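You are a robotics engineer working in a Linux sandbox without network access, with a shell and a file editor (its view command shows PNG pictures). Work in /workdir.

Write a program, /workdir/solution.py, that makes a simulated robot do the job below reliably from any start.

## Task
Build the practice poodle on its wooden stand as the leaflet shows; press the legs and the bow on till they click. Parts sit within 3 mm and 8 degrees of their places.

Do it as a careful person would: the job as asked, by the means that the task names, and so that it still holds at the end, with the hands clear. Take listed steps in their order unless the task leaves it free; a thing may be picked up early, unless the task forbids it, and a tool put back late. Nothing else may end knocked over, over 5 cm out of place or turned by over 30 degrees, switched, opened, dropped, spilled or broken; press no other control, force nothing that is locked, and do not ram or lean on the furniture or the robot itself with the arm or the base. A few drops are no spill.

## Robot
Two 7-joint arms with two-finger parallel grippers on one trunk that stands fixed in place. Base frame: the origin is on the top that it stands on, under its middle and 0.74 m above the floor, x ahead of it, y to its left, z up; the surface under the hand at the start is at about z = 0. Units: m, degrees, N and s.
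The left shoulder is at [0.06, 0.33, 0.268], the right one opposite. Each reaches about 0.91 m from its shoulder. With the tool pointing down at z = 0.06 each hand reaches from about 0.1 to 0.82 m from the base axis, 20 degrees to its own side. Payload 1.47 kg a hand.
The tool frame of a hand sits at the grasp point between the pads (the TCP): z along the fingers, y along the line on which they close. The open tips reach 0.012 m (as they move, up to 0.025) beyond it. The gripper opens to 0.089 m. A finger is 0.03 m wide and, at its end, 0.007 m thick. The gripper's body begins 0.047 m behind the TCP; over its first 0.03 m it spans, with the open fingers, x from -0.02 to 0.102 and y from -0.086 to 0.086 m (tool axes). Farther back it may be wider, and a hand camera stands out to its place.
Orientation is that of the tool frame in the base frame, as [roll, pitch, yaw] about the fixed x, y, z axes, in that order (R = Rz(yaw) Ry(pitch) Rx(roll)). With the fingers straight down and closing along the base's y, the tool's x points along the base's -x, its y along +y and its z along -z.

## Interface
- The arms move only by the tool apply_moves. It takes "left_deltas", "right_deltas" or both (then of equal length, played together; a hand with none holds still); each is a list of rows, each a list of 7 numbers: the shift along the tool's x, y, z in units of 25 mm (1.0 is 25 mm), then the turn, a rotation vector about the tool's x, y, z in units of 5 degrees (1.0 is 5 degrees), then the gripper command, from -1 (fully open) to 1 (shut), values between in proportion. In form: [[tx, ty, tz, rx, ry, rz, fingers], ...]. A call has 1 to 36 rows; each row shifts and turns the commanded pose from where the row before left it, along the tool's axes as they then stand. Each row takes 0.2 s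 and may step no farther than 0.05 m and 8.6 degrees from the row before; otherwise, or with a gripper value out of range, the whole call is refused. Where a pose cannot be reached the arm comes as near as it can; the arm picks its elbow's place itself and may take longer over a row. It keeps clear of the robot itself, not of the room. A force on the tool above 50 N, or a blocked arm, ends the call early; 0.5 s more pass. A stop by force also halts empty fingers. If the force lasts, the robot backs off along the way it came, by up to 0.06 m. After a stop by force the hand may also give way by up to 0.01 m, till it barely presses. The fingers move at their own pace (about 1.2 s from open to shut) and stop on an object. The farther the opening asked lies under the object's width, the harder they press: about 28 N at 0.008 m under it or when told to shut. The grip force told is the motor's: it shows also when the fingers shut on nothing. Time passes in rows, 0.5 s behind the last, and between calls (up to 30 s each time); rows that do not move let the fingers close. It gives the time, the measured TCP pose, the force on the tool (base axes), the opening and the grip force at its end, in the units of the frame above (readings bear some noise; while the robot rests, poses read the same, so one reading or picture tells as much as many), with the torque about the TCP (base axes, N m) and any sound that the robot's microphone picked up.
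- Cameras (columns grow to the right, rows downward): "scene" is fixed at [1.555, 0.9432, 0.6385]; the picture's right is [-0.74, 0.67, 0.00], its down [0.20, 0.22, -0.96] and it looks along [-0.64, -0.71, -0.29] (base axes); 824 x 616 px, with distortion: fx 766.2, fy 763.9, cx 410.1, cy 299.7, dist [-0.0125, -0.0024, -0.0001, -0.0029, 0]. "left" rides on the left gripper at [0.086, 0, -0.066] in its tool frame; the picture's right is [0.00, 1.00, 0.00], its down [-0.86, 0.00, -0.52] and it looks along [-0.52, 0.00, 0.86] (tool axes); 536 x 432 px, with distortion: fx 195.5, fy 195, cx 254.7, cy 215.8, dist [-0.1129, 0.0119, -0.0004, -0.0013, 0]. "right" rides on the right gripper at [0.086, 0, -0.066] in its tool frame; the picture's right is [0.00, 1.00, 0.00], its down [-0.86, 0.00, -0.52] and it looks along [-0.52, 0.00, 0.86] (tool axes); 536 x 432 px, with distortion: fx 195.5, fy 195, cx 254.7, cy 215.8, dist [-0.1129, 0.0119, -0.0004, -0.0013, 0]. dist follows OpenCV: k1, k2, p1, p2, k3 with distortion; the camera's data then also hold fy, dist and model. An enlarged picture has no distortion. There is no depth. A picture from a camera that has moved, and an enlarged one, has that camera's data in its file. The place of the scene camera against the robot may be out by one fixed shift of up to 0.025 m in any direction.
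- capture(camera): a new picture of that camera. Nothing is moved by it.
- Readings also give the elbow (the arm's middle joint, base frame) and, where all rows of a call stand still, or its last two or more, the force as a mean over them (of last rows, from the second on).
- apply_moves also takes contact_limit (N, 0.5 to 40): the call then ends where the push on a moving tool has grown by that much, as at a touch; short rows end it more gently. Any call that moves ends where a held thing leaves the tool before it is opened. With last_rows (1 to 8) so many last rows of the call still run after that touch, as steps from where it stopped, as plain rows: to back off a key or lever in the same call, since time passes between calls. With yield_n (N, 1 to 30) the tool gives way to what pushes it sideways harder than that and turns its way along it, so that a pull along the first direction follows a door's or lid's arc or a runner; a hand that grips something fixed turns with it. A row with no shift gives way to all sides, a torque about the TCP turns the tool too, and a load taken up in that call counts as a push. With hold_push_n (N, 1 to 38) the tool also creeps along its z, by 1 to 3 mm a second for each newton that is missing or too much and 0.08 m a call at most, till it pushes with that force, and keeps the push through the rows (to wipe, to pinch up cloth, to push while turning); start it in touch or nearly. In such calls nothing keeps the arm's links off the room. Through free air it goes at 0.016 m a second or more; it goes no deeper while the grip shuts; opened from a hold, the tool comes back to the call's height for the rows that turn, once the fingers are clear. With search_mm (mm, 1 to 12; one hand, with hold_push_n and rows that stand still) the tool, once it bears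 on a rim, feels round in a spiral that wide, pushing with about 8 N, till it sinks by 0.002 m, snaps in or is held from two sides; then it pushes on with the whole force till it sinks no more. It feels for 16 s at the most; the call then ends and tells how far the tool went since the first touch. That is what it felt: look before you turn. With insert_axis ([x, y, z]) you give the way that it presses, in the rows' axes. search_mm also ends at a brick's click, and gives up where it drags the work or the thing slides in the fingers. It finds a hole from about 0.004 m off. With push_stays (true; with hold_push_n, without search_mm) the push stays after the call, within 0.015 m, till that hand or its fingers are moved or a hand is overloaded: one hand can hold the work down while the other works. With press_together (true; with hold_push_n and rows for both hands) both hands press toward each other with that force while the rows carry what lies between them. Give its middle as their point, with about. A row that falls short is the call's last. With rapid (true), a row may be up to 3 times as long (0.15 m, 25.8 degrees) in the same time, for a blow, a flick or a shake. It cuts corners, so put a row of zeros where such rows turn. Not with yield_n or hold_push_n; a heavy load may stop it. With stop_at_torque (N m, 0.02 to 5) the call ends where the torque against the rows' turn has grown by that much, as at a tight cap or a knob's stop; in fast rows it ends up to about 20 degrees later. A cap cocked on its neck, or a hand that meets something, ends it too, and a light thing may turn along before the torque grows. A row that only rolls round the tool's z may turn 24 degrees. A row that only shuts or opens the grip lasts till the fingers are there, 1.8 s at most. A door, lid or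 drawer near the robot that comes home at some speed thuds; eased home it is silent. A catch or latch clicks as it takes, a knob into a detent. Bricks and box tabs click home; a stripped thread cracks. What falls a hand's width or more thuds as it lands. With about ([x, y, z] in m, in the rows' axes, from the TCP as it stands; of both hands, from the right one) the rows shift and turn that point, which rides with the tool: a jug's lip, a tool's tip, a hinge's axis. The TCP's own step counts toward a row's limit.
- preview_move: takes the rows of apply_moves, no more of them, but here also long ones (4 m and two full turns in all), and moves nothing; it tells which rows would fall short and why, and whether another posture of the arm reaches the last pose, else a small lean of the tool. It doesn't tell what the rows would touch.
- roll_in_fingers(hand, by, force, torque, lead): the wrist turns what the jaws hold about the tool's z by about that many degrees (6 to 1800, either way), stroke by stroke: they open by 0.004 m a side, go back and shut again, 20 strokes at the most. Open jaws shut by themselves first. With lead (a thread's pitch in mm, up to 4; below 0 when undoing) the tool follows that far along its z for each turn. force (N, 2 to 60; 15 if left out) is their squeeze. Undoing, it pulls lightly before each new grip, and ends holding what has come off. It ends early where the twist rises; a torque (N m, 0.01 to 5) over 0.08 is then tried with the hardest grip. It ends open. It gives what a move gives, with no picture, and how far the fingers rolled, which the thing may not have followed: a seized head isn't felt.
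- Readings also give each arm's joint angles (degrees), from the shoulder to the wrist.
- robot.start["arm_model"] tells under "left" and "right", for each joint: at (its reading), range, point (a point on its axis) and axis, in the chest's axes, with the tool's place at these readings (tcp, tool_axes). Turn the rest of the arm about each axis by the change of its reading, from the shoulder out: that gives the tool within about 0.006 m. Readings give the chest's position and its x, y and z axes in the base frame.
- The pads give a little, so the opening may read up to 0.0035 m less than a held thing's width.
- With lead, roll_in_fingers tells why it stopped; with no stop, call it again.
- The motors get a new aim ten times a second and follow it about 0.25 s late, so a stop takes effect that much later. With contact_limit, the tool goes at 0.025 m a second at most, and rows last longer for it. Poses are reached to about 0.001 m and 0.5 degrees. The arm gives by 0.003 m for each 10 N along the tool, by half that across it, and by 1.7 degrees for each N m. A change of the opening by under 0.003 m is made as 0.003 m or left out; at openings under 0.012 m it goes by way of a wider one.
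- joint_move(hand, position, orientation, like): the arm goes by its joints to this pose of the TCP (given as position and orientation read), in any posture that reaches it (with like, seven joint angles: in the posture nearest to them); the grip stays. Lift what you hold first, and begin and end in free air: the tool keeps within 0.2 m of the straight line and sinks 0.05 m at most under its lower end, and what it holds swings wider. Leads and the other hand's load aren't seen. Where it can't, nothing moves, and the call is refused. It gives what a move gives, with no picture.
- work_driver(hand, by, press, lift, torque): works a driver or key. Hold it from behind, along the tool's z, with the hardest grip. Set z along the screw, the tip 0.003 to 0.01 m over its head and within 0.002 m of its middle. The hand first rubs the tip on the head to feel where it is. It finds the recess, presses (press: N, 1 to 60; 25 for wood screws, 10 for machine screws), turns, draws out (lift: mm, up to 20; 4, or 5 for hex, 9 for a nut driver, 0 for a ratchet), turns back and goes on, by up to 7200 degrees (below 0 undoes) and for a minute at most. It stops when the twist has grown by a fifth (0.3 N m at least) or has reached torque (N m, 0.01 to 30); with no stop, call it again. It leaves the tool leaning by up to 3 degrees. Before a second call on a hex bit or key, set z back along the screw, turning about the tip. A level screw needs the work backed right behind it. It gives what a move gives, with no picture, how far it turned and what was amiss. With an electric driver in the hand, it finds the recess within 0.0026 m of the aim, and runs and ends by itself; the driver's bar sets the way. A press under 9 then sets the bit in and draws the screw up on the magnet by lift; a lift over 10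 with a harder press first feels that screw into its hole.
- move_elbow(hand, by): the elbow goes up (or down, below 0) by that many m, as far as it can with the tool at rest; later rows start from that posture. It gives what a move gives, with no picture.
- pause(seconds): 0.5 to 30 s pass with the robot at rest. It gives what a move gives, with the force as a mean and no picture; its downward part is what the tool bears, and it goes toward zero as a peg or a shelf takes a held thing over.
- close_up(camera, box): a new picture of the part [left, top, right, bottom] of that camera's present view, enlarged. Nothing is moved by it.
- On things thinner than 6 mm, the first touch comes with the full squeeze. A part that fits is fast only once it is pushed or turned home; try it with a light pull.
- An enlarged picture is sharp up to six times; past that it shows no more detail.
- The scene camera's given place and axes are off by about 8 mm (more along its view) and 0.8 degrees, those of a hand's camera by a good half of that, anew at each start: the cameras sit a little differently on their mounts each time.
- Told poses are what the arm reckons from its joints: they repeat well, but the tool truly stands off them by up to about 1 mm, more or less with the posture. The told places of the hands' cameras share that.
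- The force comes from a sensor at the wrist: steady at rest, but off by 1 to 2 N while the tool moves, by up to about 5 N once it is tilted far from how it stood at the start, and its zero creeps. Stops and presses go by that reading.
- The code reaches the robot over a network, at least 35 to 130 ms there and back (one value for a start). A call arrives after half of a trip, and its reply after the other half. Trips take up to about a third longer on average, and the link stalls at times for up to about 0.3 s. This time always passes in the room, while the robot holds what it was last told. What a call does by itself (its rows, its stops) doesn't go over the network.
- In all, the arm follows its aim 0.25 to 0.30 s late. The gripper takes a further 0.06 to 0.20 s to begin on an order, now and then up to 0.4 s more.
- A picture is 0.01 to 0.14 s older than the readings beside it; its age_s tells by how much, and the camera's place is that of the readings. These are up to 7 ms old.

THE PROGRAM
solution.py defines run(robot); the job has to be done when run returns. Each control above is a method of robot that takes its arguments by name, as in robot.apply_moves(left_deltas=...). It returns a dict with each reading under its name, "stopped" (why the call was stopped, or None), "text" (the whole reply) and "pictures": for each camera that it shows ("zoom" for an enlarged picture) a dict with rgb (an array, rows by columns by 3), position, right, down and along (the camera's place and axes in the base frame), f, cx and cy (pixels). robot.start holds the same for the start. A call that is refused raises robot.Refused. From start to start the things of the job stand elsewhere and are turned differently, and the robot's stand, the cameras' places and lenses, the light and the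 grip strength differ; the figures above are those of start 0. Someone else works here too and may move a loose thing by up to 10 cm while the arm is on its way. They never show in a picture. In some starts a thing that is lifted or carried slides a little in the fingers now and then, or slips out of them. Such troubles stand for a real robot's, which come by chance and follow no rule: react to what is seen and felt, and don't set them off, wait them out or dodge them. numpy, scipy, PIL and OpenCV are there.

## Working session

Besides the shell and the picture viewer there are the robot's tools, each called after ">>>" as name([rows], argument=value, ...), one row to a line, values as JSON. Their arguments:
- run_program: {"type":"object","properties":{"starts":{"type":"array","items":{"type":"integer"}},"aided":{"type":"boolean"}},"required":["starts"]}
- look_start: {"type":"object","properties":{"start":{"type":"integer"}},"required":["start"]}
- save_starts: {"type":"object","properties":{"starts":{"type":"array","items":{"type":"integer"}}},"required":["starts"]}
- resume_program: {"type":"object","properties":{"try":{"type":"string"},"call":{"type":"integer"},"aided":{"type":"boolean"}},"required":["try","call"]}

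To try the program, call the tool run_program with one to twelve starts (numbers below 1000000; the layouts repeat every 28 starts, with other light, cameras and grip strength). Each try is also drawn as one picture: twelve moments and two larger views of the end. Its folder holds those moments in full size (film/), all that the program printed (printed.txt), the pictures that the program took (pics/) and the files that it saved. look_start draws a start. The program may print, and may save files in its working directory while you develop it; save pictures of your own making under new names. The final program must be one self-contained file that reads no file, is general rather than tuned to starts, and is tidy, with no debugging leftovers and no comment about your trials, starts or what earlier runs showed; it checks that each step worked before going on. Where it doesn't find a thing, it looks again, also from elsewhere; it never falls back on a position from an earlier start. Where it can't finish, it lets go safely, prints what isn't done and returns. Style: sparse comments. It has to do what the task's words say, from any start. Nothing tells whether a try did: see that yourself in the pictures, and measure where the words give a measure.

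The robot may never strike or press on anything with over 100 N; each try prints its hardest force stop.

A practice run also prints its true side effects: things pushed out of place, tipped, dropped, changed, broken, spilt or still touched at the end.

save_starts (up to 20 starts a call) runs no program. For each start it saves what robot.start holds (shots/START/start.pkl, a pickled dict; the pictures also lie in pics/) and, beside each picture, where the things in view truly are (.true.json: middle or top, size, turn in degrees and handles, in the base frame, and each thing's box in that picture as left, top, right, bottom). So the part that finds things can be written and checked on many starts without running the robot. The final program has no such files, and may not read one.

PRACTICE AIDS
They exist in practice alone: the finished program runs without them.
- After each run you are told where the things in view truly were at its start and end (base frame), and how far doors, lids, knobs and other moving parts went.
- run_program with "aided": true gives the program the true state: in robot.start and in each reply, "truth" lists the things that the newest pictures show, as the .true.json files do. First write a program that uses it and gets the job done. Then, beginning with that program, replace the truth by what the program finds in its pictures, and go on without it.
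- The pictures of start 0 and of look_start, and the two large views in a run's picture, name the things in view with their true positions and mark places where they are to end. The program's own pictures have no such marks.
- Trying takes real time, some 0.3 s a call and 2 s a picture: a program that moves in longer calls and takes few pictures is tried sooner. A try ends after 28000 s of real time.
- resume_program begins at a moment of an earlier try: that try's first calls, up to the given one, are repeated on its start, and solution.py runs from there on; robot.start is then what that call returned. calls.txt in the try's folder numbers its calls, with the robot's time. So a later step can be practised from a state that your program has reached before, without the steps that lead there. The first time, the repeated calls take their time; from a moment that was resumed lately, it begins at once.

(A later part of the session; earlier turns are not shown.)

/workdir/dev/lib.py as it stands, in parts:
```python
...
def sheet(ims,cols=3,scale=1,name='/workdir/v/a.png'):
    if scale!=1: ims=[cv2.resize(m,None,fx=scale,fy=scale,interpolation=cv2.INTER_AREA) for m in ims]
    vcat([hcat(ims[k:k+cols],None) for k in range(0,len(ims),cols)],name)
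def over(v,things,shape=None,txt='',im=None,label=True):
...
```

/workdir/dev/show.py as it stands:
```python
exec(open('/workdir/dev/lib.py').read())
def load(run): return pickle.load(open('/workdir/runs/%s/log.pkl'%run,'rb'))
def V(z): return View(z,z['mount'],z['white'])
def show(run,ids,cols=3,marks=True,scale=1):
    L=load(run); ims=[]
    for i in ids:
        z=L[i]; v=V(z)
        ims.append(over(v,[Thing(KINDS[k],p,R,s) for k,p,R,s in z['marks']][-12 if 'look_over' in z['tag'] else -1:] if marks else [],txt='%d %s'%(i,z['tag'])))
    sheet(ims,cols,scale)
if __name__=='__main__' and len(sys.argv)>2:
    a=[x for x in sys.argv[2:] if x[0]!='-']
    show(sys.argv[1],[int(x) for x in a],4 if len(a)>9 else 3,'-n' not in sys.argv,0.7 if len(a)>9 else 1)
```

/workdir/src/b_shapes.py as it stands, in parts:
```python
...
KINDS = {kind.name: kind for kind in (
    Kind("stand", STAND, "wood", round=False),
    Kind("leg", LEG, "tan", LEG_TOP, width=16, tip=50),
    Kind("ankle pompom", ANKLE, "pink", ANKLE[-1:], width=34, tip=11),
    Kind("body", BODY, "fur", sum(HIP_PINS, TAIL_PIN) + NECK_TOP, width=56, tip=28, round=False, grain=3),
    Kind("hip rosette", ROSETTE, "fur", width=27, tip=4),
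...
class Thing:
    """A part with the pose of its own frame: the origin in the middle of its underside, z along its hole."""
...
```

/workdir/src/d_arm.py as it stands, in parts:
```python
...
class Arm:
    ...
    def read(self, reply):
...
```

>>> run_program(starts=[1,2,3,5,8,9,10,11], aided=true)

```text
start 1: the program ran to its end; ended at 540 s after 390 calls; force stops 0; side effects: none; picture: runs/015_start1/film.png
truly, at the start (base frame, m): poodle stand middle [0.556, 0.023, 0.019], turned 84.0 degrees; ankle pompom middle [0.597, -0.364, 0.018], turned 87.0 degrees; ankle pompom middle [0.6, -0.309, 0.018], turned 87.0 degrees; ankle pompom middle [0.603, -0.254, 0.018], turned 87.0 degrees; ankle pompom middle [0.606, -0.199, 0.018], turned 87.0 degrees; poodle body middle [0.461, -0.291, 0.064], turned 87.0 degrees; hip rosette middle [0.534, -0.361, 0.014], turned 87.0 degrees; hip rosette middle [0.537, -0.301, 0.014], turned 87.0 degrees; poodle tail middle [0.541, -0.196, 0.032], turned 87.0 degrees; tail pompom middle [0.54, -0.246, 0.02], turned 87.0 degrees; neck ruff middle [0.642, 0.231, 0.016], turned 88.0 degrees; poodle collar middle [0.518, 0.35, 0.01], turned 50.0 degrees; poodle head middle [0.453, 0.252, 0.041], turned 88.0 degrees; poodle ear middle [0.532, 0.224, 0.025], turned 88.0 degrees; poodle ear middle [0.648, 0.388, 0.025], turned 57.0 degrees; topknot middle [0.584, 0.342, 0.015], turned -115.0 degrees
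truly, at the end (base frame, m): poodle stand middle [0.555, 0.023, 0.019], turned 84.0 degrees; ankle pompom middle [0.57, -0.027, 0.048], turned 90.0 degrees; ankle pompom middle [0.581, 0.069, 0.048], turned 36.0 degrees; ankle pompom middle [0.531, -0.023, 0.048], turned 170.0 degrees; ankle pompom middle [0.541, 0.073, 0.048], turned 51.0 degrees; poodle body middle [0.556, 0.023, 0.163], turned 84.0 degrees; hip rosette middle [0.567, -0.016, 0.176], turned 82.0 degrees; hip rosette middle [0.537, -0.013, 0.176], turned 21.0 degrees; poodle tail middle [0.549, -0.047, 0.192], turned 112.0 degrees; tail pompom middle [0.549, -0.047, 0.222], turned 96.0 degrees; neck ruff middle [0.561, 0.074, 0.184], turned 81.0 degrees; poodle collar middle [0.561, 0.075, 0.201], turned 30.0 degrees; poodle head middle [0.454, 0.228, 0.05], turned 87.0 degrees; poodle ear middle [0.532, 0.224, 0.025], turned 88.0 degrees; poodle ear middle [0.648, 0.388, 0.025], turned 57.0 degrees; topknot middle [0.584, 0.342, 0.015], turned -115.0 degrees
Traceback (most recent call last):
  File "solution.py", line 1048, in run
    try: _run(_Spy(robot))
         ~~~~^^^^^^^^^^^^^
  File "solution.py", line 1007, in run
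    Builder(robot).build()
    ~~~~~~~~~~~~~~~~~~~~^^
  File "solution.py", line 983, in build
    self.carry_on()
    ~~~~~~~~~~~~~^^
  File "solution.py", line 1001, in carry_on
    self.mount(arm, step)
    ~~~~~~~~~~^^^^^^^^^^^
  File "solution.py", line 933, in mount
    arm.move(at_height(arm.p, z), (at_height(aside, z), R), step=25)
    ~~~~~~~~^^^^^^^^^^^^^^^^^^^^^^^^^^^^^^^^^^^^^^^^^^^^^^^^^^^^^^^^
  File "solution.py", line 582, in move
    raise Failed(f"the {self.side} arm fell short: {self.stopped}")
<run_path>.Failed: the left arm fell short: stopped in row 6 (left hand): the held thing left the tool; the commanded pose is now the measured one

real 750 cpu 15 calls [390, 540.1] pics 169

start 2: the program ran to its end; ended at 721 s after 513 calls; force stops 0; side effects: none; picture: runs/015_start2/film.png
truly, at the start (base frame, m): poodle stand middle [0.525, 0.005, 0.019], turned 87.0 degrees; ankle pompom middle [0.542, -0.378, 0.018], turned 87.0 degrees; ankle pompom middle [0.545, -0.323, 0.018], turned 87.0 degrees; ankle pompom middle [0.549, -0.268, 0.018], turned 87.0 degrees; ankle pompom middle [0.552, -0.213, 0.018], turned 87.0 degrees; poodle body middle [0.406, -0.305, 0.064], turned 87.0 degrees; hip rosette middle [0.479, -0.374, 0.014], turned 87.0 degrees; hip rosette middle [0.483, -0.315, 0.014], turned 87.0 degrees; poodle tail middle [0.487, -0.21, 0.032], turned 87.0 degrees; tail pompom middle [0.486, -0.26, 0.02], turned 87.0 degrees; neck ruff middle [0.654, 0.196, 0.016], turned 81.0 degrees; poodle collar middle [0.658, 0.349, 0.01], turned 71.0 degrees; poodle head middle [0.469, 0.241, 0.041], turned 81.0 degrees; poodle ear middle [0.544, 0.203, 0.025], turned 81.0 degrees; poodle ear middle [0.594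, 0.379, 0.025], turned 107.0 degrees; topknot middle [0.518, 0.348, 0.015], turned 162.0 degrees
truly, at the end (base frame, m): poodle stand middle [0.525, 0.005, 0.019], turned 87.0 degrees; ankle pompom middle [0.542, -0.044, 0.048], turned 98.0 degrees; ankle pompom middle [0.548, 0.052, 0.048], turned 39.0 degrees; ankle pompom middle [0.502, -0.042, 0.048], turned 173.0 degrees; ankle pompom middle [0.508, 0.054, 0.048], turned 53.0 degrees; poodle body middle [0.526, 0.005, 0.163], turned 87.0 degrees; hip rosette middle [0.539, -0.034, 0.176], turned 84.0 degrees; hip rosette middle [0.508, -0.032, 0.176], turned 23.0 degrees; poodle tail middle [0.522, -0.066, 0.192], turned 113.0 degrees; tail pompom middle [0.522, -0.066, 0.222], turned 99.0 degrees; neck ruff middle [0.529, 0.057, 0.184], turned 64.0 degrees; poodle collar middle [0.528, 0.057, 0.201], turned -38.0 degrees; poodle head middle [0.53, 0.073, 0.245], turned 87.0 degrees; poodle ear middle [0.494, 0.059, 0.233], turned -87.0 degrees; poodle ear middle [0.563, 0.055, 0.233], turned 103.0 degrees; topknot middle [0.528, 0.057, 0.259], turned 129.0 degrees
something is in the way to the ear
something is in the way to the ear
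the bow was not gripped
the bow was not gripped
the bow was not gripped
real 972 cpu 20 calls [513, 721.2] pics 222

start 3: the program ran to its end; ended at 587 s after 453 calls; force stops 0; side effects: none; picture: runs/015_start3/film.png
truly, at the start (base frame, m): poodle stand middle [0.535, 0.097, 0.019], turned 103.0 degrees; ankle pompom middle [0.572, -0.28, 0.018], turned 88.0 degrees; ankle pompom middle [0.573, -0.225, 0.018], turned 88.0 degrees; ankle pompom middle [0.575, -0.17, 0.018], turned 88.0 degrees; ankle pompom middle [0.576, -0.115, 0.018], turned 88.0 degrees; poodle body middle [0.433, -0.211, 0.064], turned 88.0 degrees; hip rosette middle [0.509, -0.278, 0.014], turned 88.0 degrees; hip rosette middle [0.51, -0.218, 0.014], turned 88.0 degrees; poodle tail middle [0.511, -0.113, 0.032], turned 88.0 degrees; tail pompom middle [0.512, -0.163, 0.02], turned 88.0 degrees; neck ruff middle [0.619, 0.3, 0.016], turned 88.0 degrees; poodle collar middle [0.627, 0.414, 0.01], turned -143.0 degrees; poodle head middle [0.429, 0.322, 0.041], turned 88.0 degrees; poodle ear middle [0.509, 0.294, 0.025], turned 88.0 degrees; poodle ear middle [0.532, 0.331, 0.025], turned -180.0 degrees; topknot middle [0.548, 0.524, 0.011], turned 18.0 degrees
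truly, at the end (base frame, m): poodle stand middle [0.534, 0.096, 0.019], turned 103.0 degrees; ankle pompom middle [0.564, 0.055, 0.048], turned 117.0 degrees; ankle pompom middle [0.542, 0.148, 0.048], turned 58.0 degrees; ankle pompom middle [0.525, 0.045, 0.048], turned 73.0 degrees; ankle pompom middle [0.504, 0.139, 0.048], turned 72.0 degrees; poodle body middle [0.534, 0.097, 0.163], turned 103.0 degrees; hip rosette middle [0.558, 0.064, 0.176], turned 102.0 degrees; hip rosette middle [0.528, 0.057, 0.176], turned 41.0 degrees; poodle tail middle [0.55, 0.028, 0.192], turned 117.0 degrees; tail pompom middle [0.55, 0.029, 0.222], turned 117.0 degrees; neck ruff middle [0.524, 0.148, 0.184], turned 72.0 degrees; poodle collar middle [0.522, 0.149, 0.201], turned 170.0 degrees; poodle head middle [0.519, 0.164, 0.245], turned 103.0 degrees; poodle ear middle [0.49, 0.14, 0.233], turned 87.0 degrees; poodle ear middle [0.556, 0.156, 0.233], turned -166.0 degrees; topknot middle [0.548, 0.524, 0.011], turned 18.0 degrees
no topknot in sight
no topknot in sight
no topknot in sight
real 817 cpu 18 calls [453, 586.6] pics 197

start 5: the program ran to its end; ended at 669 s after 499 calls; force stops 0; side effects: none; picture: runs/015_start5/film.png
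truly, at the start (base frame, m): poodle stand middle [0.484, 0.061, 0.019], turned 87.0 degrees; ankle pompom middle [0.497, -0.32, 0.018], turned 82.0 degrees; ankle pompom middle [0.504, -0.266, 0.018], turned 82.0 degrees; ankle pompom middle [0.511, -0.211, 0.018], turned 82.0 degrees; ankle pompom middle [0.519, -0.157, 0.018], turned 82.0 degrees; poodle body middle [0.367, -0.237, 0.064], turned 82.0 degrees; hip rosette middle [0.434, -0.312, 0.014], turned 82.0 degrees; hip rosette middle [0.442, -0.253, 0.014], turned 82.0 degrees; poodle tail middle [0.454, -0.148, 0.032], turned 82.0 degrees; tail pompom middle [0.449, -0.198, 0.02], turned 82.0 degrees; neck ruff middle [0.619, 0.252, 0.016], turned 83.0 degrees; poodle collar middle [0.54, 0.318, 0.01], turned -148.0 degrees; poodle head middle [0.432, 0.291, 0.041], turned 83.0 degrees; poodle ear middle [0.509, 0.255, 0.025], turned 83.0 degrees; poodle ear middle [0.653, 0.386, 0.025], turned 113.0 degrees; topknot middle [0.489, 0.377, 0.015], turned 84.0 degrees
truly, at the end (base frame, m): poodle stand middle [0.484, 0.061, 0.019], turned 87.0 degrees; ankle pompom middle [0.501, 0.013, 0.048], turned 94.0 degrees; ankle pompom middle [0.506, 0.108, 0.048], turned 35.0 degrees; ankle pompom middle [0.462, 0.015, 0.048], turned 64.0 degrees; ankle pompom middle [0.466, 0.111, 0.048], turned 64.0 degrees; poodle body middle [0.485, 0.062, 0.163], turned 87.0 degrees; hip rosette middle [0.498, 0.023, 0.176], turned 79.0 degrees; hip rosette middle [0.467, 0.025, 0.176], turned 20.0 degrees; poodle tail middle [0.481, -0.009, 0.192], turned 109.0 degrees; tail pompom middle [0.481, -0.008, 0.222], turned 109.0 degrees; neck ruff middle [0.487, 0.113, 0.184], turned 66.0 degrees; poodle collar middle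 [0.488, 0.114, 0.201], turned 179.0 degrees; poodle head middle [0.488, 0.13, 0.245], turned 87.0 degrees; poodle ear middle [0.453, 0.115, 0.233], turned -85.0 degrees; poodle ear middle [0.521, 0.112, 0.233], turned 110.0 degrees; topknot middle [0.487, 0.113, 0.259], turned 50.0 degrees
the bow was not gripped
the bow was not gripped
the bow was not gripped
real 953 cpu 19 calls [499, 669.3] pics 216

start 8: the program ran to its end; ended at 672 s after 499 calls; force stops 0; side effects: none; picture: runs/015_start8/film.png
truly, at the start (base frame, m): poodle stand middle [0.526, 0.05, 0.019], turned -94.0 degrees; ankle pompom middle [0.535, -0.342, 0.018], turned 86.0 degrees; ankle pompom middle [0.538, -0.287, 0.018], turned 86.0 degrees; ankle pompom middle [0.542, -0.232, 0.018], turned 86.0 degrees; ankle pompom middle [0.545, -0.177, 0.018], turned 86.0 degrees; poodle body middle [0.399, -0.268, 0.064], turned 86.0 degrees; hip rosette middle [0.472, -0.338, 0.014], turned 86.0 degrees; hip rosette middle [0.476, -0.278, 0.014], turned 86.0 degrees; poodle tail middle [0.481, -0.173, 0.032], turned 86.0 degrees; tail pompom middle [0.479, -0.223, 0.02], turned 86.0 degrees; neck ruff middle [0.605, 0.251, 0.016], turned 87.0 degrees; poodle collar middle [0.545, 0.406, 0.01], turned -57.0 degrees; poodle head middle [0.416, 0.276, 0.041], turned 87.0 degrees; poodle ear middle [0.495, 0.246, 0.025], turned 87.0 degrees; poodle ear middle [0.435, 0.463, 0.021], turned 7.0 degrees; topknot middle [0.627, 0.409, 0.015], turned 39.0 degrees
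truly, at the end (base frame, m): poodle stand middle [0.526, 0.051, 0.019], turned -94.0 degrees; ankle pompom middle [0.543, 0.001, 0.048], turned 90.0 degrees; ankle pompom middle [0.548, 0.097, 0.048], turned 42.0 degrees; ankle pompom middle [0.502, 0.003, 0.048], turned 172.0 degrees; ankle pompom middle [0.509, 0.1, 0.048], turned 53.0 degrees; poodle body middle [0.525, 0.05, 0.163], turned 86.0 degrees; hip rosette middle [0.538, 0.011, 0.176], turned 82.0 degrees; hip rosette middle [0.508, 0.013, 0.176], turned 23.0 degrees; poodle tail middle [0.521, -0.021, 0.192], turned 112.0 degrees; tail pompom middle [0.521, -0.021, 0.222], turned 113.0 degrees; neck ruff middle [0.528, 0.101, 0.184], turned 83.0 degrees; poodle collar middle [0.528, 0.102, 0.201], turned -166.0 degrees; poodle head middle [0.529, 0.118, 0.245], turned 86.0 degrees; poodle ear middle [0.494, 0.104, 0.233], turned -85.0 degrees; poodle ear middle [0.562, 0.099, 0.233], turned -69.0 degrees; topknot middle [0.528, 0.101, 0.259], turned -70.0 degrees
the bow was not gripped
the bow was not gripped
the bow was not gripped
real 950 cpu 19 calls [499, 672.0] pics 216

start 9: the program ran to its end; ended at 82 s after 53 calls; force stops 0; side effects: none; picture: runs/015_start9/film.png
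truly, at the start (base frame, m): poodle stand middle [0.482, 0.011, 0.019], turned 88.0 degrees; ankle pompom middle [0.549, -0.385, 0.018], turned 89.0 degrees; ankle pompom middle [0.55, -0.33, 0.018], turned 89.0 degrees; ankle pompom middle [0.55, -0.275, 0.018], turned 89.0 degrees; ankle pompom middle [0.551, -0.22, 0.018], turned 89.0 degrees; poodle body middle [0.41, -0.318, 0.064], turned 89.0 degrees; hip rosette middle [0.486, -0.384, 0.014], turned 89.0 degrees; hip rosette middle [0.487, -0.324, 0.014], turned 89.0 degrees; poodle tail middle [0.486, -0.219, 0.032], turned 89.0 degrees; tail pompom middle [0.487, -0.269, 0.02], turned 89.0 degrees; neck ruff middle [0.615, 0.197, 0.016], turned 87.0 degrees; poodle collar middle [0.54, 0.307, 0.01], turned -82.0 degrees; poodle head middle [0.426, 0.223, 0.041], turned 87.0 degrees; poodle ear middle [0.505, 0.193, 0.025], turned 87.0 degrees; poodle ear middle [0.562, 0.259, 0.025], turned 83.0 degrees; topknot middle [0.459, 0.307, 0.015], turned -81.0 degrees
truly, at the end (base frame, m): poodle stand middle [0.482, 0.011, 0.019], turned 88.0 degrees; ankle pompom middle [0.549, -0.385, 0.018], turned 89.0 degrees; ankle pompom middle [0.55, -0.33, 0.018], turned 89.0 degrees; ankle pompom middle [0.55, -0.275, 0.018], turned 89.0 degrees; ankle pompom middle [0.551, -0.22, 0.018], turned 89.0 degrees; poodle body middle [0.41, -0.318, 0.064], turned 89.0 degrees; hip rosette middle [0.486, -0.384, 0.014], turned 89.0 degrees; hip rosette middle [0.487, -0.324, 0.014], turned 89.0 degrees; poodle tail middle [0.486, -0.219, 0.032], turned 89.0 degrees; tail pompom middle [0.487, -0.269, 0.02], turned 89.0 degrees; neck ruff middle [0.615, 0.197, 0.016], turned 87.0 degrees; poodle collar middle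 [0.54, 0.307, 0.01], turned -82.0 degrees; poodle head middle [0.426, 0.223, 0.041], turned 87.0 degrees; poodle ear middle [0.505, 0.193, 0.025], turned 87.0 degrees; poodle ear middle [0.562, 0.259, 0.025], turned 83.0 degrees; topknot middle [0.459, 0.307, 0.015], turned -81.0 degrees
Traceback (most recent call last):
  File "solution.py", line 1048, in run
    try: _run(_Spy(robot))
         ~~~~^^^^^^^^^^^^^
  File "solution.py", line 1007, in run
    Builder(robot).build()
    ~~~~~~~~~~~~~~~~~~~~^^
  File "solution.py", line 980, in build
    self.get_ready(arm)
    ~~~~~~~~~~~~~~^^^^^
  File "solution.py", line 789, in get_ready
    raise Failed("the stand or a tray was not found")
<run_path>.Failed: the stand or a tray was not found

real 98 cpu 5 calls [53, 81.9] pics 25

start 10: the program ran to its end; ended at 653 s after 497 calls; force stops 0; side effects: none; picture: runs/015_start10/film.png
truly, at the start (base frame, m): poodle stand middle [0.476, 0.098, 0.019], turned 91.0 degrees; ankle pompom middle [0.511, -0.308, 0.018], turned 87.0 degrees; ankle pompom middle [0.514, -0.253, 0.018], turned 87.0 degrees; ankle pompom middle [0.516, -0.198, 0.018], turned 87.0 degrees; ankle pompom middle [0.519, -0.143, 0.018], turned 87.0 degrees; poodle body middle [0.374, -0.236, 0.064], turned 87.0 degrees; hip rosette middle [0.448, -0.305, 0.014], turned 87.0 degrees; hip rosette middle [0.451, -0.245, 0.014], turned 87.0 degrees; poodle tail middle [0.454, -0.14, 0.032], turned 87.0 degrees; tail pompom middle [0.454, -0.19, 0.02], turned 87.0 degrees; neck ruff middle [0.607, 0.283, 0.016], turned 86.0 degrees; poodle collar middle [0.581, 0.371, 0.01], turned -17.0 degrees; poodle head middle [0.419, 0.314, 0.041], turned 86.0 degrees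; poodle ear middle [0.496, 0.282, 0.025], turned 86.0 degrees; poodle ear middle [0.518, 0.319, 0.025], turned -154.0 degrees; topknot middle [0.476, 0.429, 0.015], turned 109.0 degrees
truly, at the end (base frame, m): poodle stand middle [0.556, 0.068, 0.019], turned 94.0 degrees; ankle pompom middle [0.58, 0.021, 0.048], turned 106.0 degrees; ankle pompom middle [0.573, 0.116, 0.048], turned 46.0 degrees; ankle pompom middle [0.539, 0.018, 0.048], turned -180.0 degrees; ankle pompom middle [0.533, 0.114, 0.048], turned 62.0 degrees; poodle body middle [0.557, 0.068, 0.163], turned 94.0 degrees; hip rosette middle [0.575, 0.031, 0.176], turned 91.0 degrees; hip rosette middle [0.544, 0.03, 0.176], turned 31.0 degrees; poodle tail middle [0.561, -0.002, 0.192], turned 105.0 degrees; tail pompom middle [0.561, -0.002, 0.222], turned 106.0 degrees; neck ruff middle [0.554, 0.119, 0.184], turned 59.0 degrees; poodle collar middle [0.553, 0.119, 0.201], turned -88.0 degrees; poodle head middle [0.552, 0.137, 0.245], turned 94.0 degrees; poodle ear middle [0.519, 0.118, 0.233], turned 74.0 degrees; poodle ear middle [0.587, 0.122, 0.233], turned -150.0 degrees; topknot middle [0.553, 0.121, 0.259], turned 69.0 degrees
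the bow was not gripped
the bow was not gripped
the bow was not gripped
real 910 cpu 20 calls [497, 652.5] pics 216

start 11: the program ran to its end; ended at 686 s after 508 calls; force stops 0; side effects: none; picture: runs/015_start11/film.png
truly, at the start (base frame, m): poodle stand middle [0.465, 0.025, 0.019], turned 88.0 degrees; ankle pompom middle [0.48, -0.345, 0.018], turned 86.0 degrees; ankle pompom middle [0.484, -0.29, 0.018], turned 86.0 degrees; ankle pompom middle [0.488, -0.235, 0.018], turned 86.0 degrees; ankle pompom middle [0.493, -0.18, 0.018], turned 86.0 degrees; poodle body middle [0.345, -0.269, 0.064], turned 86.0 degrees; hip rosette middle [0.417, -0.34, 0.014], turned 86.0 degrees; hip rosette middle [0.422, -0.28, 0.014], turned 86.0 degrees; poodle tail middle [0.428, -0.175, 0.032], turned 86.0 degrees; tail pompom middle [0.426, -0.225, 0.02], turned 86.0 degrees; neck ruff middle [0.597, 0.238, 0.016], turned 91.0 degrees; poodle collar middle [0.421, 0.4, 0.01], turned -27.0 degrees; poodle head middle [0.407, 0.252, 0.041], turned 91.0 degrees; poodle ear middle [0.488, 0.226, 0.025], turned 91.0 degrees; poodle ear middle [0.403, 0.344, 0.025], turned 151.0 degrees; topknot middle [0.499, 0.396, 0.015], turned -119.0 degrees
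truly, at the end (base frame, m): poodle stand middle [0.465, 0.025, 0.019], turned 88.0 degrees; ankle pompom middle [0.483, -0.024, 0.048], turned 95.0 degrees; ankle pompom middle [0.487, 0.072, 0.048], turned 39.0 degrees; ankle pompom middle [0.443, -0.023, 0.048], turned 175.0 degrees; ankle pompom middle [0.447, 0.074, 0.048], turned 38.0 degrees; poodle body middle [0.464, 0.025, 0.163], turned 88.0 degrees; hip rosette middle [0.478, -0.014, 0.176], turned 84.0 degrees; hip rosette middle [0.448, -0.013, 0.176], turned 23.0 degrees; poodle tail middle [0.462, -0.046, 0.192], turned 119.0 degrees; tail pompom middle [0.462, -0.046, 0.222], turned 104.0 degrees; neck ruff middle [0.466, 0.076, 0.184], turned 20.0 degrees; poodle collar middle [0.466, 0.076, 0.201], turned -151.0 degrees; poodle head middle [0.467, 0.093, 0.245], turned 88.0 degrees; poodle ear middle [0.432, 0.078, 0.233], turned -73.0 degrees; poodle ear middle [0.5, 0.075, 0.233], turned 147.0 degrees; topknot middle [0.466, 0.076, 0.259], turned 121.0 degrees
the neck ruff has moved
real 1014 cpu 19 calls [508, 686.1] pics 217
```

```bash
cd /workdir && for s in 2 5 8 10 11; do grep -A40 "STEP 19" runs/015_start$s/log.txt | grep -E "hold|grasp|inserted|pressed|snap|landing" -B1 | grep -v "^--" | head -8| cut -c1-170; done; echo; grep -A14 "STEP 15" runs/015_start1/log.txt | tail -1;  tail -22 runs/015_start1/log.txt | head -7 | cut -c1-250; grep -E "cal|seen" runs/015_start9/log.txt | cut -c1-120 | tail -8; grep -E "STEP 18" -A10 runs/015_start3/log.txt | cut -c1-150; grep -n "TROUBLE" runs/015_start{2,11}/log.txt | head -4; grep "hold" runs/015_start1/log.txt | cut -c1-60 | tr '\n' ' '; for s in 1 2 3 5 8 10 11; do grep -B1 "hold" runs/015_start$s/log.txt | grep -o "w [0-9.]* [0-9.]*" | tr '\n'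 ' '; echo; done
```

```text
[482 672] placing 6.68 266.57 8.35
[482 672] grasp 4.31 168.71 8.42
[489 681]     l apply 1 {} [553.6 446.7  36.9] [-179.9, 0.1, 168.2] F [0.4, -0.1, 2.5] w 37.2 0.3 [-9, 23, -3, 120, 2, 36, 152] 
[489 681] hold [-15.7   0.1  30.2] 37.2
[493 690] placing 6.68 266.57 8.35
[493 690] grasp 2.46 168.82 6.58
[500 699]     l apply 1 {} [553.9 445.6  37. ] [179.7, 0.0, 167.6] F [-1.3, -0.5, 4.3] w 35.7 1.0 [-9, 23, -4, 120, 2, 36, 153] 
[500 699] hold [-15.6  -0.3  30.3] 35.7
[468 633] placing 6.61 266.91 9.28
[468 633] grasp 4.97 23.07 11.58
[475 640]     l apply 1 {} [492.5 502.3  38.1] [179.9, 12.1, 22.7] F [-0.1, 0.0, 0.4] w 36.7 0.1 [-13, 24, -8, 117, 4, 51, -2] 
[475 640] hold [-12.4   0.3  34.8] 36.7
[479 645] placing 6.61 266.91 9.28
[479 645] grasp 4.97 23.11 11.55
[486 652]     l apply 1 {} [492.7 502.1  37.6] [179.9, 12.0, 22.8] F [0.0, 0.1, 0.4] w 36.7 0.1 [-13, 24, -8, 117, 5, 50, -2] 
[486 652] hold [-12.7   0.1  34.3] 36.7
[468 636] placing 6.58 266.12 8.35
[468 636] grasp 4.05 24.42 5.22
[475 643]     l apply 1 {} [557.1 471.5  37.6] [179.7, -0.1, 25.6] F [1.2, -1.5, 2.7] w 37.2 2.2 [-14, 25, -1, 117, 1, 37, 8] 
[475 643] hold [-17.2  -1.2  30.9] 37.2
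[479 648] placing 6.58 266.12 8.35
[479 648] grasp 3.9 24.51 5.07
[486 655]     l apply 1 {} [557.9 470.7  37.1] [179.8, 0.1, 25.2] F [0.6, -2.4, 3.5] w 38.0 1.7 [-15, 25, 0, 117, 1, 37, 8] 
[486 655] hold [-17.1  -1.9  30.4] 38.0
[466 613] placing 6.7 -85.77 8.23
[466 613] grasp 3.56 -15.3 5.08
[473 620]     l apply 1 {} [585.6 434.8  37.6] [179.9, 0.0, -14.7] F [-0.9, 0.8, 4.5] w 36.8 0.2 [-11, 28, 0, 112, 0, 39, -25] 
[473 620] hold [-16.7   0.7  26.9] 36.8
[477 626] placing 6.7 -85.77 8.23
[477 626] grasp 3.5 -16.77 5.04
[484 633]     l apply 1 {} [584.9 431.   37.9] [-179.8, 0.0, -16.2] F [0.4, -0.4, 2.7] w 37.2 0.9 [-12, 27, 1, 113, -1, 38, -26] 
[484 633] hold [-17.1  -0.3  27.2] 37.2
[481 641] placing 6.76 267.77 8.15
[481 641] grasp 8.5 80.27 10.18
[488 650]     l apply 1 {} [611.1 380.5  29.9] [180.0, 0.0, 79.7] F [-1.0, 0.5, 2.5] w 42.8 17.1 [-2, 31, -2, 108, 2, 39, 73] 
[488 650] hold [-16.2  -0.3  19.2] 42.8
[497 665]     l apply 7 {} [466.8  95.1 299.5] [142.8, -90.0, -55.1] F [0.7, 1.6, 0.2] w 47.6 28.0 [0, 4, -2, 132, 86, 93, -137] 
[497 665] landing [-0.3 -0.1  0.3]
[498 667]     l apply 6 {'contact_limit': 6} [466.9  95.4 282.9] [133.7, -90.0, -46.0] F [1.0, 1.7, 0.1] w 47.6 28.0 [0, 6, -2, 132, 86, 93, -139] 
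[498 667] inserted [-0.2  0.2 -3.3] [1.  1.7 0.1]

[384 534]     l apply 7 {} [453.  235.5 112.1] [-179.9, 0.0, -1.7] F [0.0, -0.5, 0.0] w 17.5 0.1 [13, -2, 0, 140, 0, 41, 11] 
[389 538] placing 7.58 -5.79 15.0
[390 540]     l apply 24 {} [453.  235.8 178.8] [-179.9, -0.1, -1.7] F [0.3, -0.4, -0.6] w 0.0 19.9 [13, -9, 0, 135, 0, 53, 11] {'stopped': 'stopped in row 6 (left hand): the held thing left the tool; '}
[390 540] Traceback (most recent call last):
  File "solution.py", line 1048, in run
    try: _run(_Spy(robot))
         ~~~~^^^^^^^^^^^^^
  File "solution.py", line 1007, in run
[49 76]   pic 22 calibrate/get_ready
[49 76]   seen 22  | stand [486.   15.9   0. ] 89.5 s0.24
[51 80]   pic 23 calibrate/get_ready
[51 80]   seen 23  | stand [481.4  13.9   0. ] 89.4 s0.28
[53 82]   pic 24 calibrate/get_ready
[53 82]   seen 24  | stand [479.   19.5   0. ] 88.4 s0.35
[53 82] cal right 12 0.1 0.3 [  0.5   3.   16.1   0.1   0.1  -0.2 463.8  59.5  39.5 460.6 -36.6  36.3 503.5  58.3  39.5 
[53 82] Traceback (most recent call last):
[441 571] STEP 18 topknot
[442 573]     l joint 0  [457.8 382.5 420.3] [180.0, -10.1, 7.3] F [-0.4, 0.2, 0.3] w 30.4 0.0 [-7, -21, 0, 109, 0, 81, 0] 
[443 573]   pic 194 look_over/take_stock
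[443 573]   seen 194 sharp 0.72 | bow [452.1 458.1  10.7] 6.8 s0.81
[443 573]   seen 194 sharp 0.86 | topknot [546.1 523.5   0. ] 0.0 s0.30
[443 573]   seen 194 sharp 0.19 | topknot [538.6 141.3   0. ] 0.0 s0.23
[443 573]   seen 194 sharp 0.03 | topknot [756.  541.4   0. ] 0.0 s0.19
[443 573]   seen 194 sharp 0.15 | topknot [472.4 156.9   0. ] 0.0 s0.17
[443 573]   seen 194 sharp 0.04 | topknot [304.1 274.4   0. ] 0.0 s0.17
[443 573]   seen 194 sharp 0.05 | topknot [525.2 183.4   0. ] 0.0 s0.13
[443 573] TROUBLE no topknot in sight
runs/015_start2/log.txt:896:[427 595] TROUBLE something is in the way to the ear
runs/015_start2/log.txt:913:[436 607] TROUBLE something is in the way to the ear
runs/015_start2/log.txt:1015:[489 681] TROUBLE the bow was not gripped
runs/015_start2/log.txt:1035:[500 699] TROUBLE the bow was not gripped
[41 61] hold [ 0.3 -0.  74.4] 16.0 [68 99] hold [ 0.1 -0.2 74.6] 16.0 [94 136] hold [-0.3 -0.1 75. ] 16.0 [121 176] hold [ 0.4 -0.2 74.1] 16.0 [147 211] hold [-0.4 -0.3 35.3] 27.9 [169 243] hold [-0.2  0.2 35.4] 27.2 [191 273] hold [-0.4 -0.1 35.2] 27.9 [216 307] hold [ 0.4  0.  35.6] 27.9 [238 341] hold [ 8.2 -0.1 49.1] 55.6 [260 372] hold [ 0.1  0.4 28.5] 23.7 [281 400] hold [ 0.5  0.1 29. ] 23.7 [302 428] hold [ 0.3 -0.4 49.6] 12.7 [323 455] hold [-0.3  0.  32.7] 27.2 [345 483] hold [-0.3 -0.1 27.9] 47.6 [367 511] hold [-0.1 -0.5 27.2] 32.8 [388 538] hold [-1.1  0.1 68.4] 5.2 w 16.0 26.7 w 16.0 24.4 w 16.0 24.3 w 16.0 24.2 w 27.9 10.1 w 27.2 12.4 w 27.9 11.7 w 27.9 10.3 w 55.6 24.3 w 23.7 16.4 w 23.7 16.6 w 12.7 25.4 w 27.2 12.8 w 47.6 9.3 w 32.8 23.0 w 5.2 26.1 
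w 16.0 21.8 w 16.0 24.5 w 16.0 24.0 w 16.0 24.2 w 27.9 14.4 w 27.5 14.2 w 27.9 15.4 w 27.9 15.2 w 55.6 24.1 w 23.1 25.7 w 23.1 26.0 w 12.8 23.0 w 27.3 16.9 w 47.7 10.0 w 32.8 26.2 w 4.8 26.0 w 18.9 27.0 w 18.9 28.0 w 38.0 11.1 w 37.2 0.3 w 35.7 1.0 w 35.7 0.5 
w 16.0 23.3 w 16.0 24.0 w 16.0 24.4 w 16.0 24.3 w 28.4 10.5 w 28.8 10.5 w 28.8 10.0 w 28.8 9.8 w 55.6 23.7 w 23.6 16.2 w 23.6 16.6 w 12.8 23.4 w 28.1 12.9 w 48.1 6.6 w 32.8 24.9 w 4.9 25.6 w 19.3 18.2 w 19.3 16.8 
w 15.9 22.3 w 15.9 24.8 w 15.9 24.4 w 15.9 24.4 w 28.1 12.3 w 28.1 11.8 w 28.4 12.3 w 28.1 11.8 w 55.6 24.4 w 23.2 16.6 w 23.2 18.7 w 12.7 23.3 w 27.5 14.7 w 47.5 8.3 w 32.4 23.8 w 5.1 26.6 w 19.2 21.8 w 19.2 20.7 w 38.3 10.3 w 36.7 0.1 w 36.7 0.1 w 36.7 0.2 
w 16.0 23.7 w 16.0 24.0 w 16.0 24.5 w 16.0 24.6 w 28.0 9.2 w 27.2 9.7 w 28.0 10.0 w 28.0 10.3 w 55.6 23.6 w 23.2 16.9 w 23.2 16.1 w 12.8 23.8 w 27.2 12.7 w 47.6 6.9 w 32.8 23.4 w 4.8 25.8 w 18.8 21.5 w 19.2 21.2 w 38.8 8.8 w 37.2 2.2 w 38.0 1.7 w 36.8 1.3 
w 16.0 24.4 w 16.0 24.2 w 16.0 24.5 w 16.0 24.2 w 27.6 12.2 w 27.2 13.3 w 27.6 10.8 w 27.6 12.2 w 55.6 24.1 w 23.2 25.9 w 23.2 20.8 w 12.7 25.0 w 27.2 15.1 w 47.6 7.9 w 32.8 23.1 w 4.8 25.8 w 18.8 28.1 w 18.8 27.5 w 38.4 8.9 w 36.8 0.2 w 37.2 0.9 w 37.2 0.8 
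w 16.0 23.2 w 16.0 24.6 w 16.0 24.4 w 16.0 24.5 w 27.6 12.0 w 26.7 13.4 w 27.6 12.9 w 27.6 12.4 w 55.6 23.4 w 23.2 20.6 w 23.2 20.3 w 12.7 24.0 w 26.7 15.0 w 48.0 8.9 w 32.8 25.7 w 4.8 26.2 w 18.8 27.3 w 18.8 28.4 w 38.4 10.6 w 42.8 17.1 
```

View /workdir/runs/015_start1/film.png

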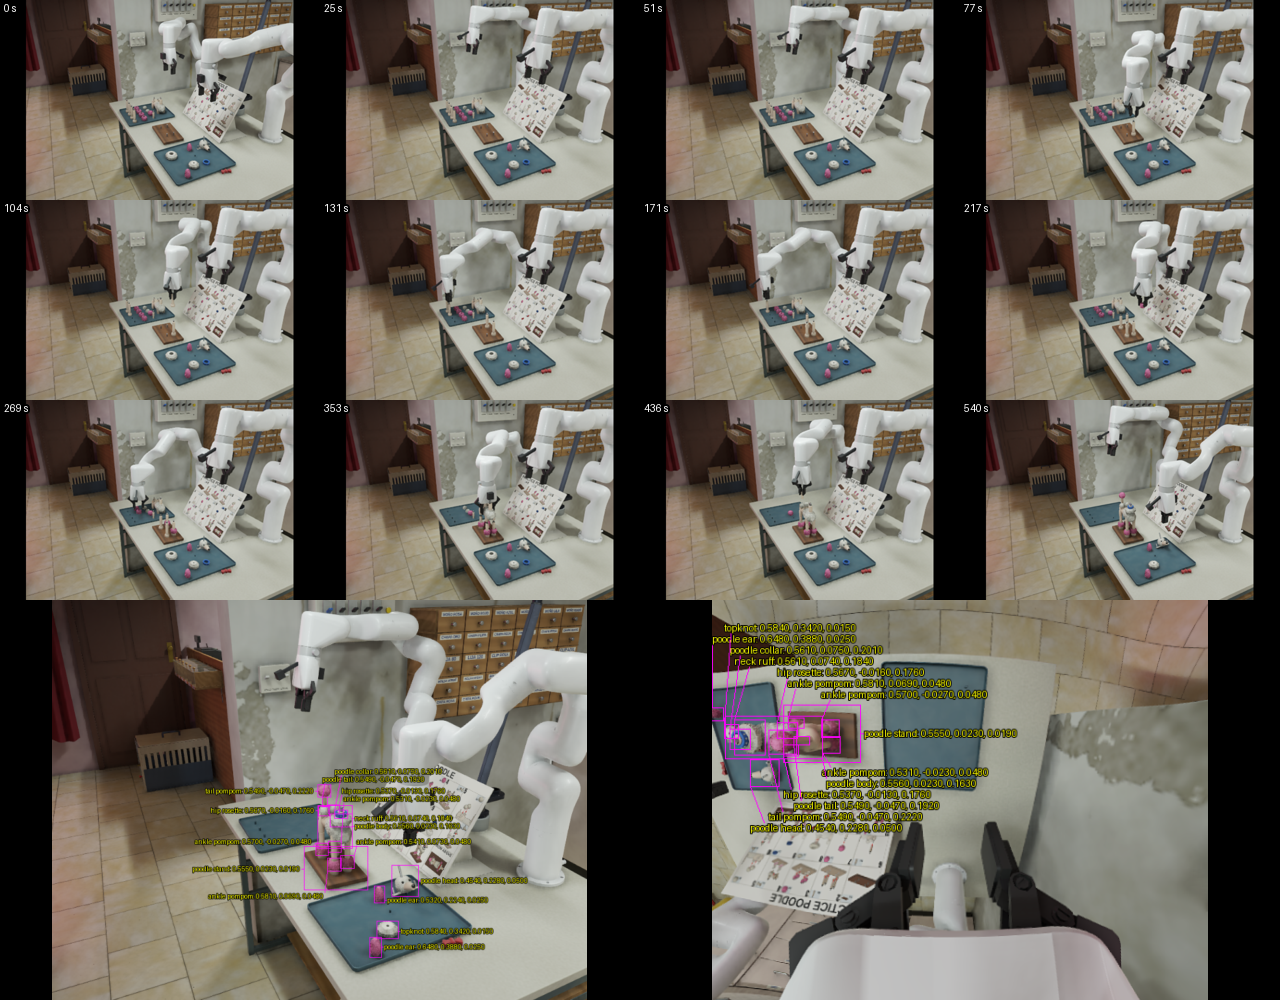

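```bash
cd /workdir && sed -n 884,897p runs/015_start2/log.txt | cut -c1-200; grep -A22 "\[498 667\] inserted" runs/015_start11/log.txt | cut -c1-230; grep -E "cal |seen" runs/015_start9/log.txt | cut -c1-120 | head -16; python - <<'EOF'
exec(open('/workdir/dev/show.py').read())
ims=[]
for run,ids in (('015_start9',[7,8,9]),('015_start3',[194]),('015_start2',[187]),('015_start11',[216])):
    L=load(run)
    for i in ids:
        z=L[i]; ims.append(over(V(z),[Thing(KINDS[k],p,R,s) for k,p,R,s in z['marks']][-1:],txt=run+' %d %s'%(i,z['tag'])))
sheet(ims,3)
EOF
```

```text
[422 588]   seen 184 sharp 0.78 | topknot [517.6 349.4   4. ] 0.0 s0.66
[422 588]   seen 184 sharp 0.71 | bow [569.  444.4   6.7] 168.7 s0.79
[422 588]   seen 184 sharp 1.00 | ear [594.1 380.9   4. ] 0.0 s0.88
[422 588] placing 6.67 -3.58 7.17
[422 588] grasp 3.56 0.0 3.67
[423 590]     l joint 0  [509.1 381.3 115.1] [-179.9, 0.2, 0.0] F [0.7, -0.1, 0.1] w 31.3 0.0 [-4, 6, -2, 129, 0, 44, -6] 
[424 590]   pic 185 measure/pick
[424 590]   seen 185  | ear [595.  379.9   4. ] 0.0 s0.93
[425 592]     l apply 8 {} [601.5 379.5  79.4] [-179.9, 0.2, 0.0] F [0.4, -0.3, 0.0] w 34.0 0.0 [-3, 24, -1, 109, 0, 45, -5] 
[426 592]   pic 186 confirm/pick
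[426 592]   seen 186 confirm [ 0.4 -0.2 -0. ] | ear [595.4 380.1   4. ] 0.0 s0.89
[427 595]     l apply 9 {'contact_limit': 5} [600.9 379.6  38.7] [-179.9, 0.2, 0.0] F [0.6, -0.3, 0.7] w 34.0 0.0 [-4, 29, -1, 110, 0, 40, -5] {'stopped': 'stopped in row 9 (left hand): the force on t
[427 595] TROUBLE something is in the way to the ear
[428 596]     l apply 1 {} [600.9 379.6  38.7] [-179.9, 0.2, 0.0] F [0.7, -0.3, 0.4] w 34.0 0.1 [-4, 29, -1, 110, 0, 40, -5] 
[498 667] inserted [-0.2  0.2 -3.3] [1.  1.7 0.1]
[499 668]     l apply 1 {} [466.8  95.4 282.8] [-45.4, -90.0, 133.2] F [0.9, 1.7, 0.2] w 56.4 0.1 [0, 6, -2, 132, 86, 93, -139] 
[500 670]     l apply 6 {} [466.9  95.3 338.9] [147.1, -90.0, -59.3] F [0.9, 1.7, -0.1] w 56.4 0.0 [0, 0, -2, 131, 87, 93, -131] 
[501 670]   pic 216 mount/carry_on
[501 670]   seen 216 check [ 0.5 -0.9  0. ] | bow [466.8  75.2 270. ] -92.2 s0.64
[502 676]     l joint 0  [466.1  75.5 370.7] [-180.0, 0.1, 87.7] F [-0.2, 0.4, -0.1] w 56.4 0.1 [18, 0, 14, 92, 0, 86, 119] {'heard': 'snap'}
[503 678]     l apply 7 {} [466.3  76.  320.2] [-180.0, 0.1, 87.7] F [-0.4, 0.6, -0.1] w 0.0 22.4 [18, 0, 14, 101, 0, 78, 119] 
[504 678]     l apply 1 {} [466.4  75.9 320.4] [-180.0, 0.1, 87.7] F [-0.3, 0.5, -0.1] w 0.0 22.4 [18, 0, 14, 101, 0, 78, 119] 
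[505 680]     l apply 5 {'contact_limit': 3} [466.6  75.7 311.3] [-180.0, 0.1, 87.7] F [0.0, 0.5, 0.6] w 0.0 22.2 [18, 0, 14, 103, 0, 76, 119] {'stopped': 'stopped in row 5 (left hand): the force on the tool changed '}
[505 680] touch [ 0.3 -0.4  1. ]
[506 682]     l apply 9 {'contact_limit': 20} [466.2  75.7 311.4] [179.8, 0.2, 87.7] F [-0.2, 0.9, 1.2] w 0.0 22.4 [17, 0, 14, 103, 0, 76, 119] {'stopped': 'stopped in row 7 (left hand): the force on the tool changed '}
[506 682] pressed [-0.1 -0.4  1.1] [-0.2  0.9  1.2] snap
[507 683]     l apply 1 {} [466.   76.2 339.5] [-180.0, 0.0, 87.7] F [-0.1, 0.5, -0.2] w 0.0 22.8 [17, 0, 14, 98, 0, 81, 119] 
[508 686]     l joint 0  [480.2 330.3 419.6] [179.9, -10.2, 0.2] F [-0.2, 0.6, -0.2] w 0.0 22.4 [1, -17, 0, 106, 0, 81, 0] 
[4 8]   seen 0  | stand [486.3  16.8   0. ] 88.2 s0.79
[6 11]   seen 1  | stand [485.9  14.3   0. ] 88.2 s0.67
[8 15]   seen 2  | stand [485.3   8.4   0. ] 88.1 s0.61
[10 18]   seen 3  | stand [484.7  15.4   0. ] 88.4 s0.59
[12 21]   seen 4  | stand [478.8  12.3   0. ] 88.3 s0.56
[14 23]   seen 5  | stand [481.1  15.3   0. ] 88.6 s0.57
[14 23] cal left 20 0.03 0.13 [  3.2  -1.3   3.3  -0.1   0.2   0.  464.1  60.   37.9 461.3 -35.8  38.  504.1  58.8  38. 
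[16 26]   seen 6 sharp 0.88 | neck ruff [616.6 197.7   4. ] 0.0 s0.68
[16 26]   seen 6 sharp 0.78 | collar [541.1 307.3   4. ] 0.0 s0.83
[16 26]   seen 6 sharp 0.43 | head [427.5 207.3   4. ] 88.4 s0.64
[16 26]   seen 6 sharp 0.77 | topknot [460.1 307.2   4. ] 0.0 s0.68
[16 26]   seen 6 sharp 0.71 | bow [545.4 418.5   6.7] -170.9 s0.78
[16 26]   seen 6 sharp 1.00 | ear [563.6 259.3   4. ] 0.0 s0.95
[16 26]   seen 6 sharp 1.00 | ear [506.5 193.    4. ] 0.0 s0.94
[19 31]   seen 7  | stand [489.9  22.1   0. ] 87.9 s0.82
[21 34]   seen 8  | stand [489.7  15.    0. ] 87.3 s0.33
```

View /workdir/v/a.png

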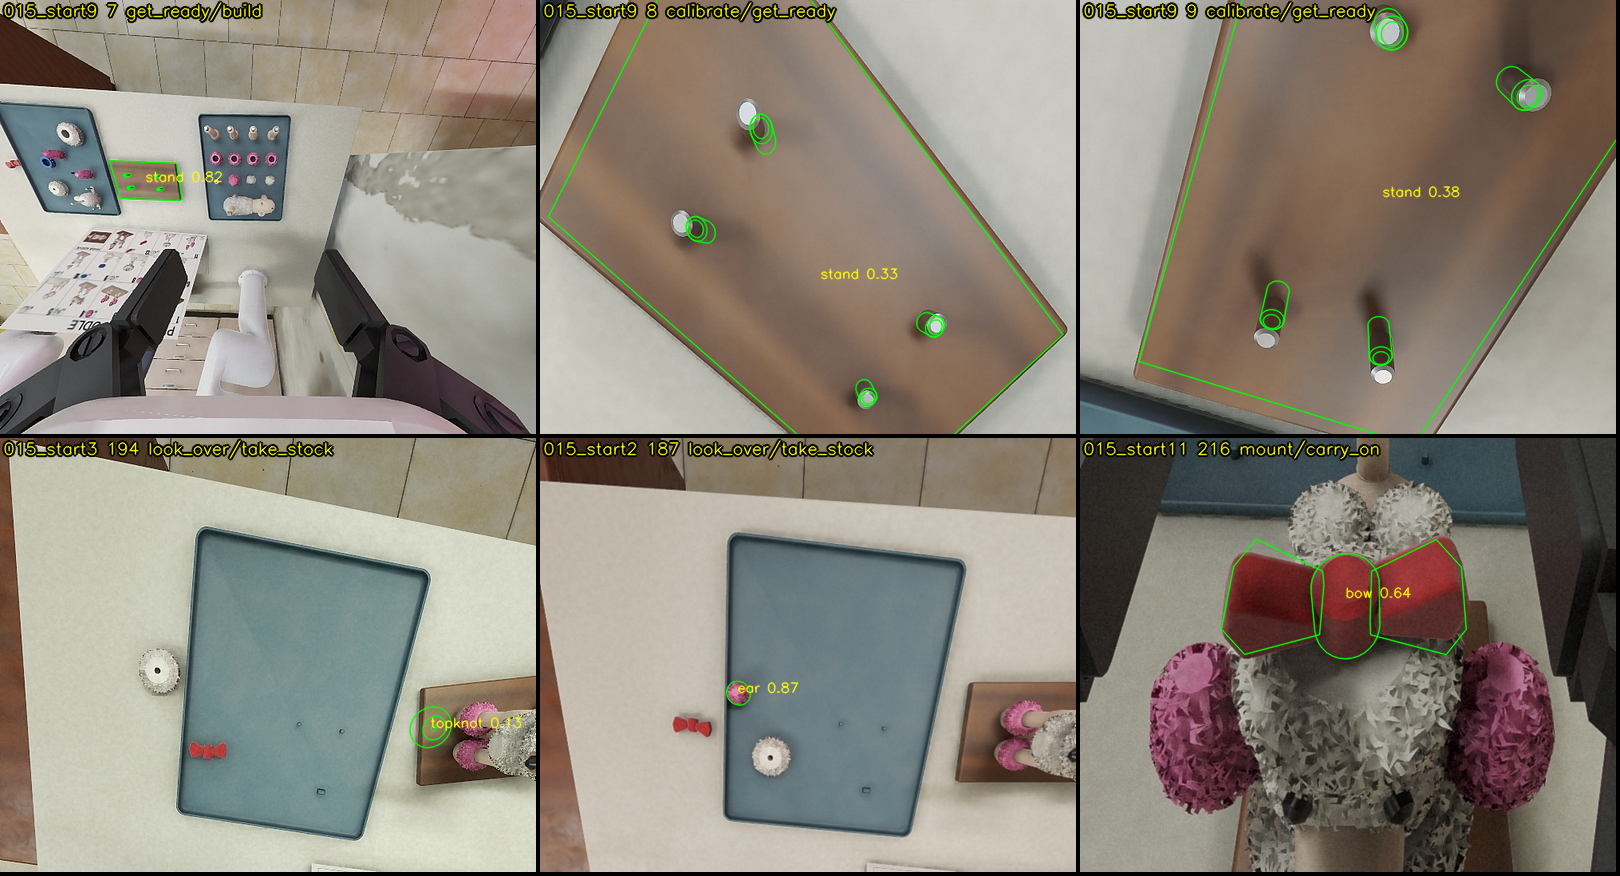

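```bash
cd /workdir && grep -A40 "STEP 19" runs/015_start11/log.txt | grep -E " l (apply|joint)" | cut -c1-140 | sed -n 5,12p; for k in 4 13 18; do grep -A52 "STEP $k " runs/015_start11/log.txt | grep -o "w [0-9.]* [0-9.]*" | tr '\n' ' '; echo; done;  python dev/show.py 015_start11 210 211 213 214 215 216 -n
```

```text
[488 650]     l apply 1 {} [611.1 380.5  29.9] [180.0, 0.0, 79.7] F [-1.0, 0.5, 2.5] w 42.8 17.1 [-2, 31, -2, 108, 2, 39, 73] 
[490 655]     l apply 18 {} [610.7 380.8 400. ] [-179.9, 0.0, 79.7] F [0.1, 0.8, -0.2] w 42.8 17.1 [-2, 19, -4, 63, 1, 97, 73] 
[491 660]     l joint 0  [468.4  95.3 399.7] [118.2, -90.0, -30.5] F [0.9, 1.8, -0.1] w 42.4 16.8 [0, -5, -2, 128, 87, 93, -123] 
[494 662]     l apply 7 {} [466.9  95.4 338.5] [127.3, -89.8, -39.5] F [0.8, 1.7, 0.1] w 42.4 17.1 [0, 0, -2, 131, 87, 93, -131] 
[497 665]     l apply 7 {} [466.8  95.1 299.5] [142.8, -90.0, -55.1] F [0.7, 1.6, 0.2] w 47.6 28.0 [0, 4, -2, 132, 86, 93, -137] 
[498 667]     l apply 6 {'contact_limit': 6} [466.9  95.4 282.9] [133.7, -90.0, -46.0] F [1.0, 1.7, 0.1] w 47.6 28.0 [0, 6, -2, 132, 86, 93,
[499 668]     l apply 1 {} [466.8  95.4 282.8] [-45.4, -90.0, 133.2] F [0.9, 1.7, 0.2] w 56.4 0.1 [0, 6, -2, 132, 86, 93, -139] 
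[500 670]     l apply 6 {} [466.9  95.3 338.9] [147.1, -90.0, -59.3] F [0.9, 1.7, -0.1] w 56.4 0.0 [0, 0, -2, 131, 87, 93, -131] 
w 0.0 22.3 w 0.0 22.8 w 45.6 0.0 w 45.6 0.0 w 27.6 12.0 w 27.6 11.7 w 27.6 12.0 w 27.6 11.3 w 32.8 28.2 w 5  w 33.6 27.6 w 6  w 33.6 28.6 w 3  w 33.6 27.6 w 2  w 33.6 27.7 w 2  w 43.3 0.2 w 43.3 0.1 
w 88.8 0.1 w 88.8 0.0 w 66.8 0.1 w 66.8 0.0 w 66.8 0.1 w 66.8 0.1 w 66.8 0.0 w 66.8 0.0 w 66.8 0.0 w 48.0 8.9 w 47.6 8.5 
w 31.2 0.0 w 31.2 0.1 w 57.3 0.0 w 57.3 0.1 w 38.4 10.6 w 37.9 10.4 w 37.9 10.2 w 37.9 10.3 w 44.4 28.3 w 54.5 0.0 w 54.5 0.1 w 54.5 0.1 w 54.5 0.0 w 59.6 0.1 
```

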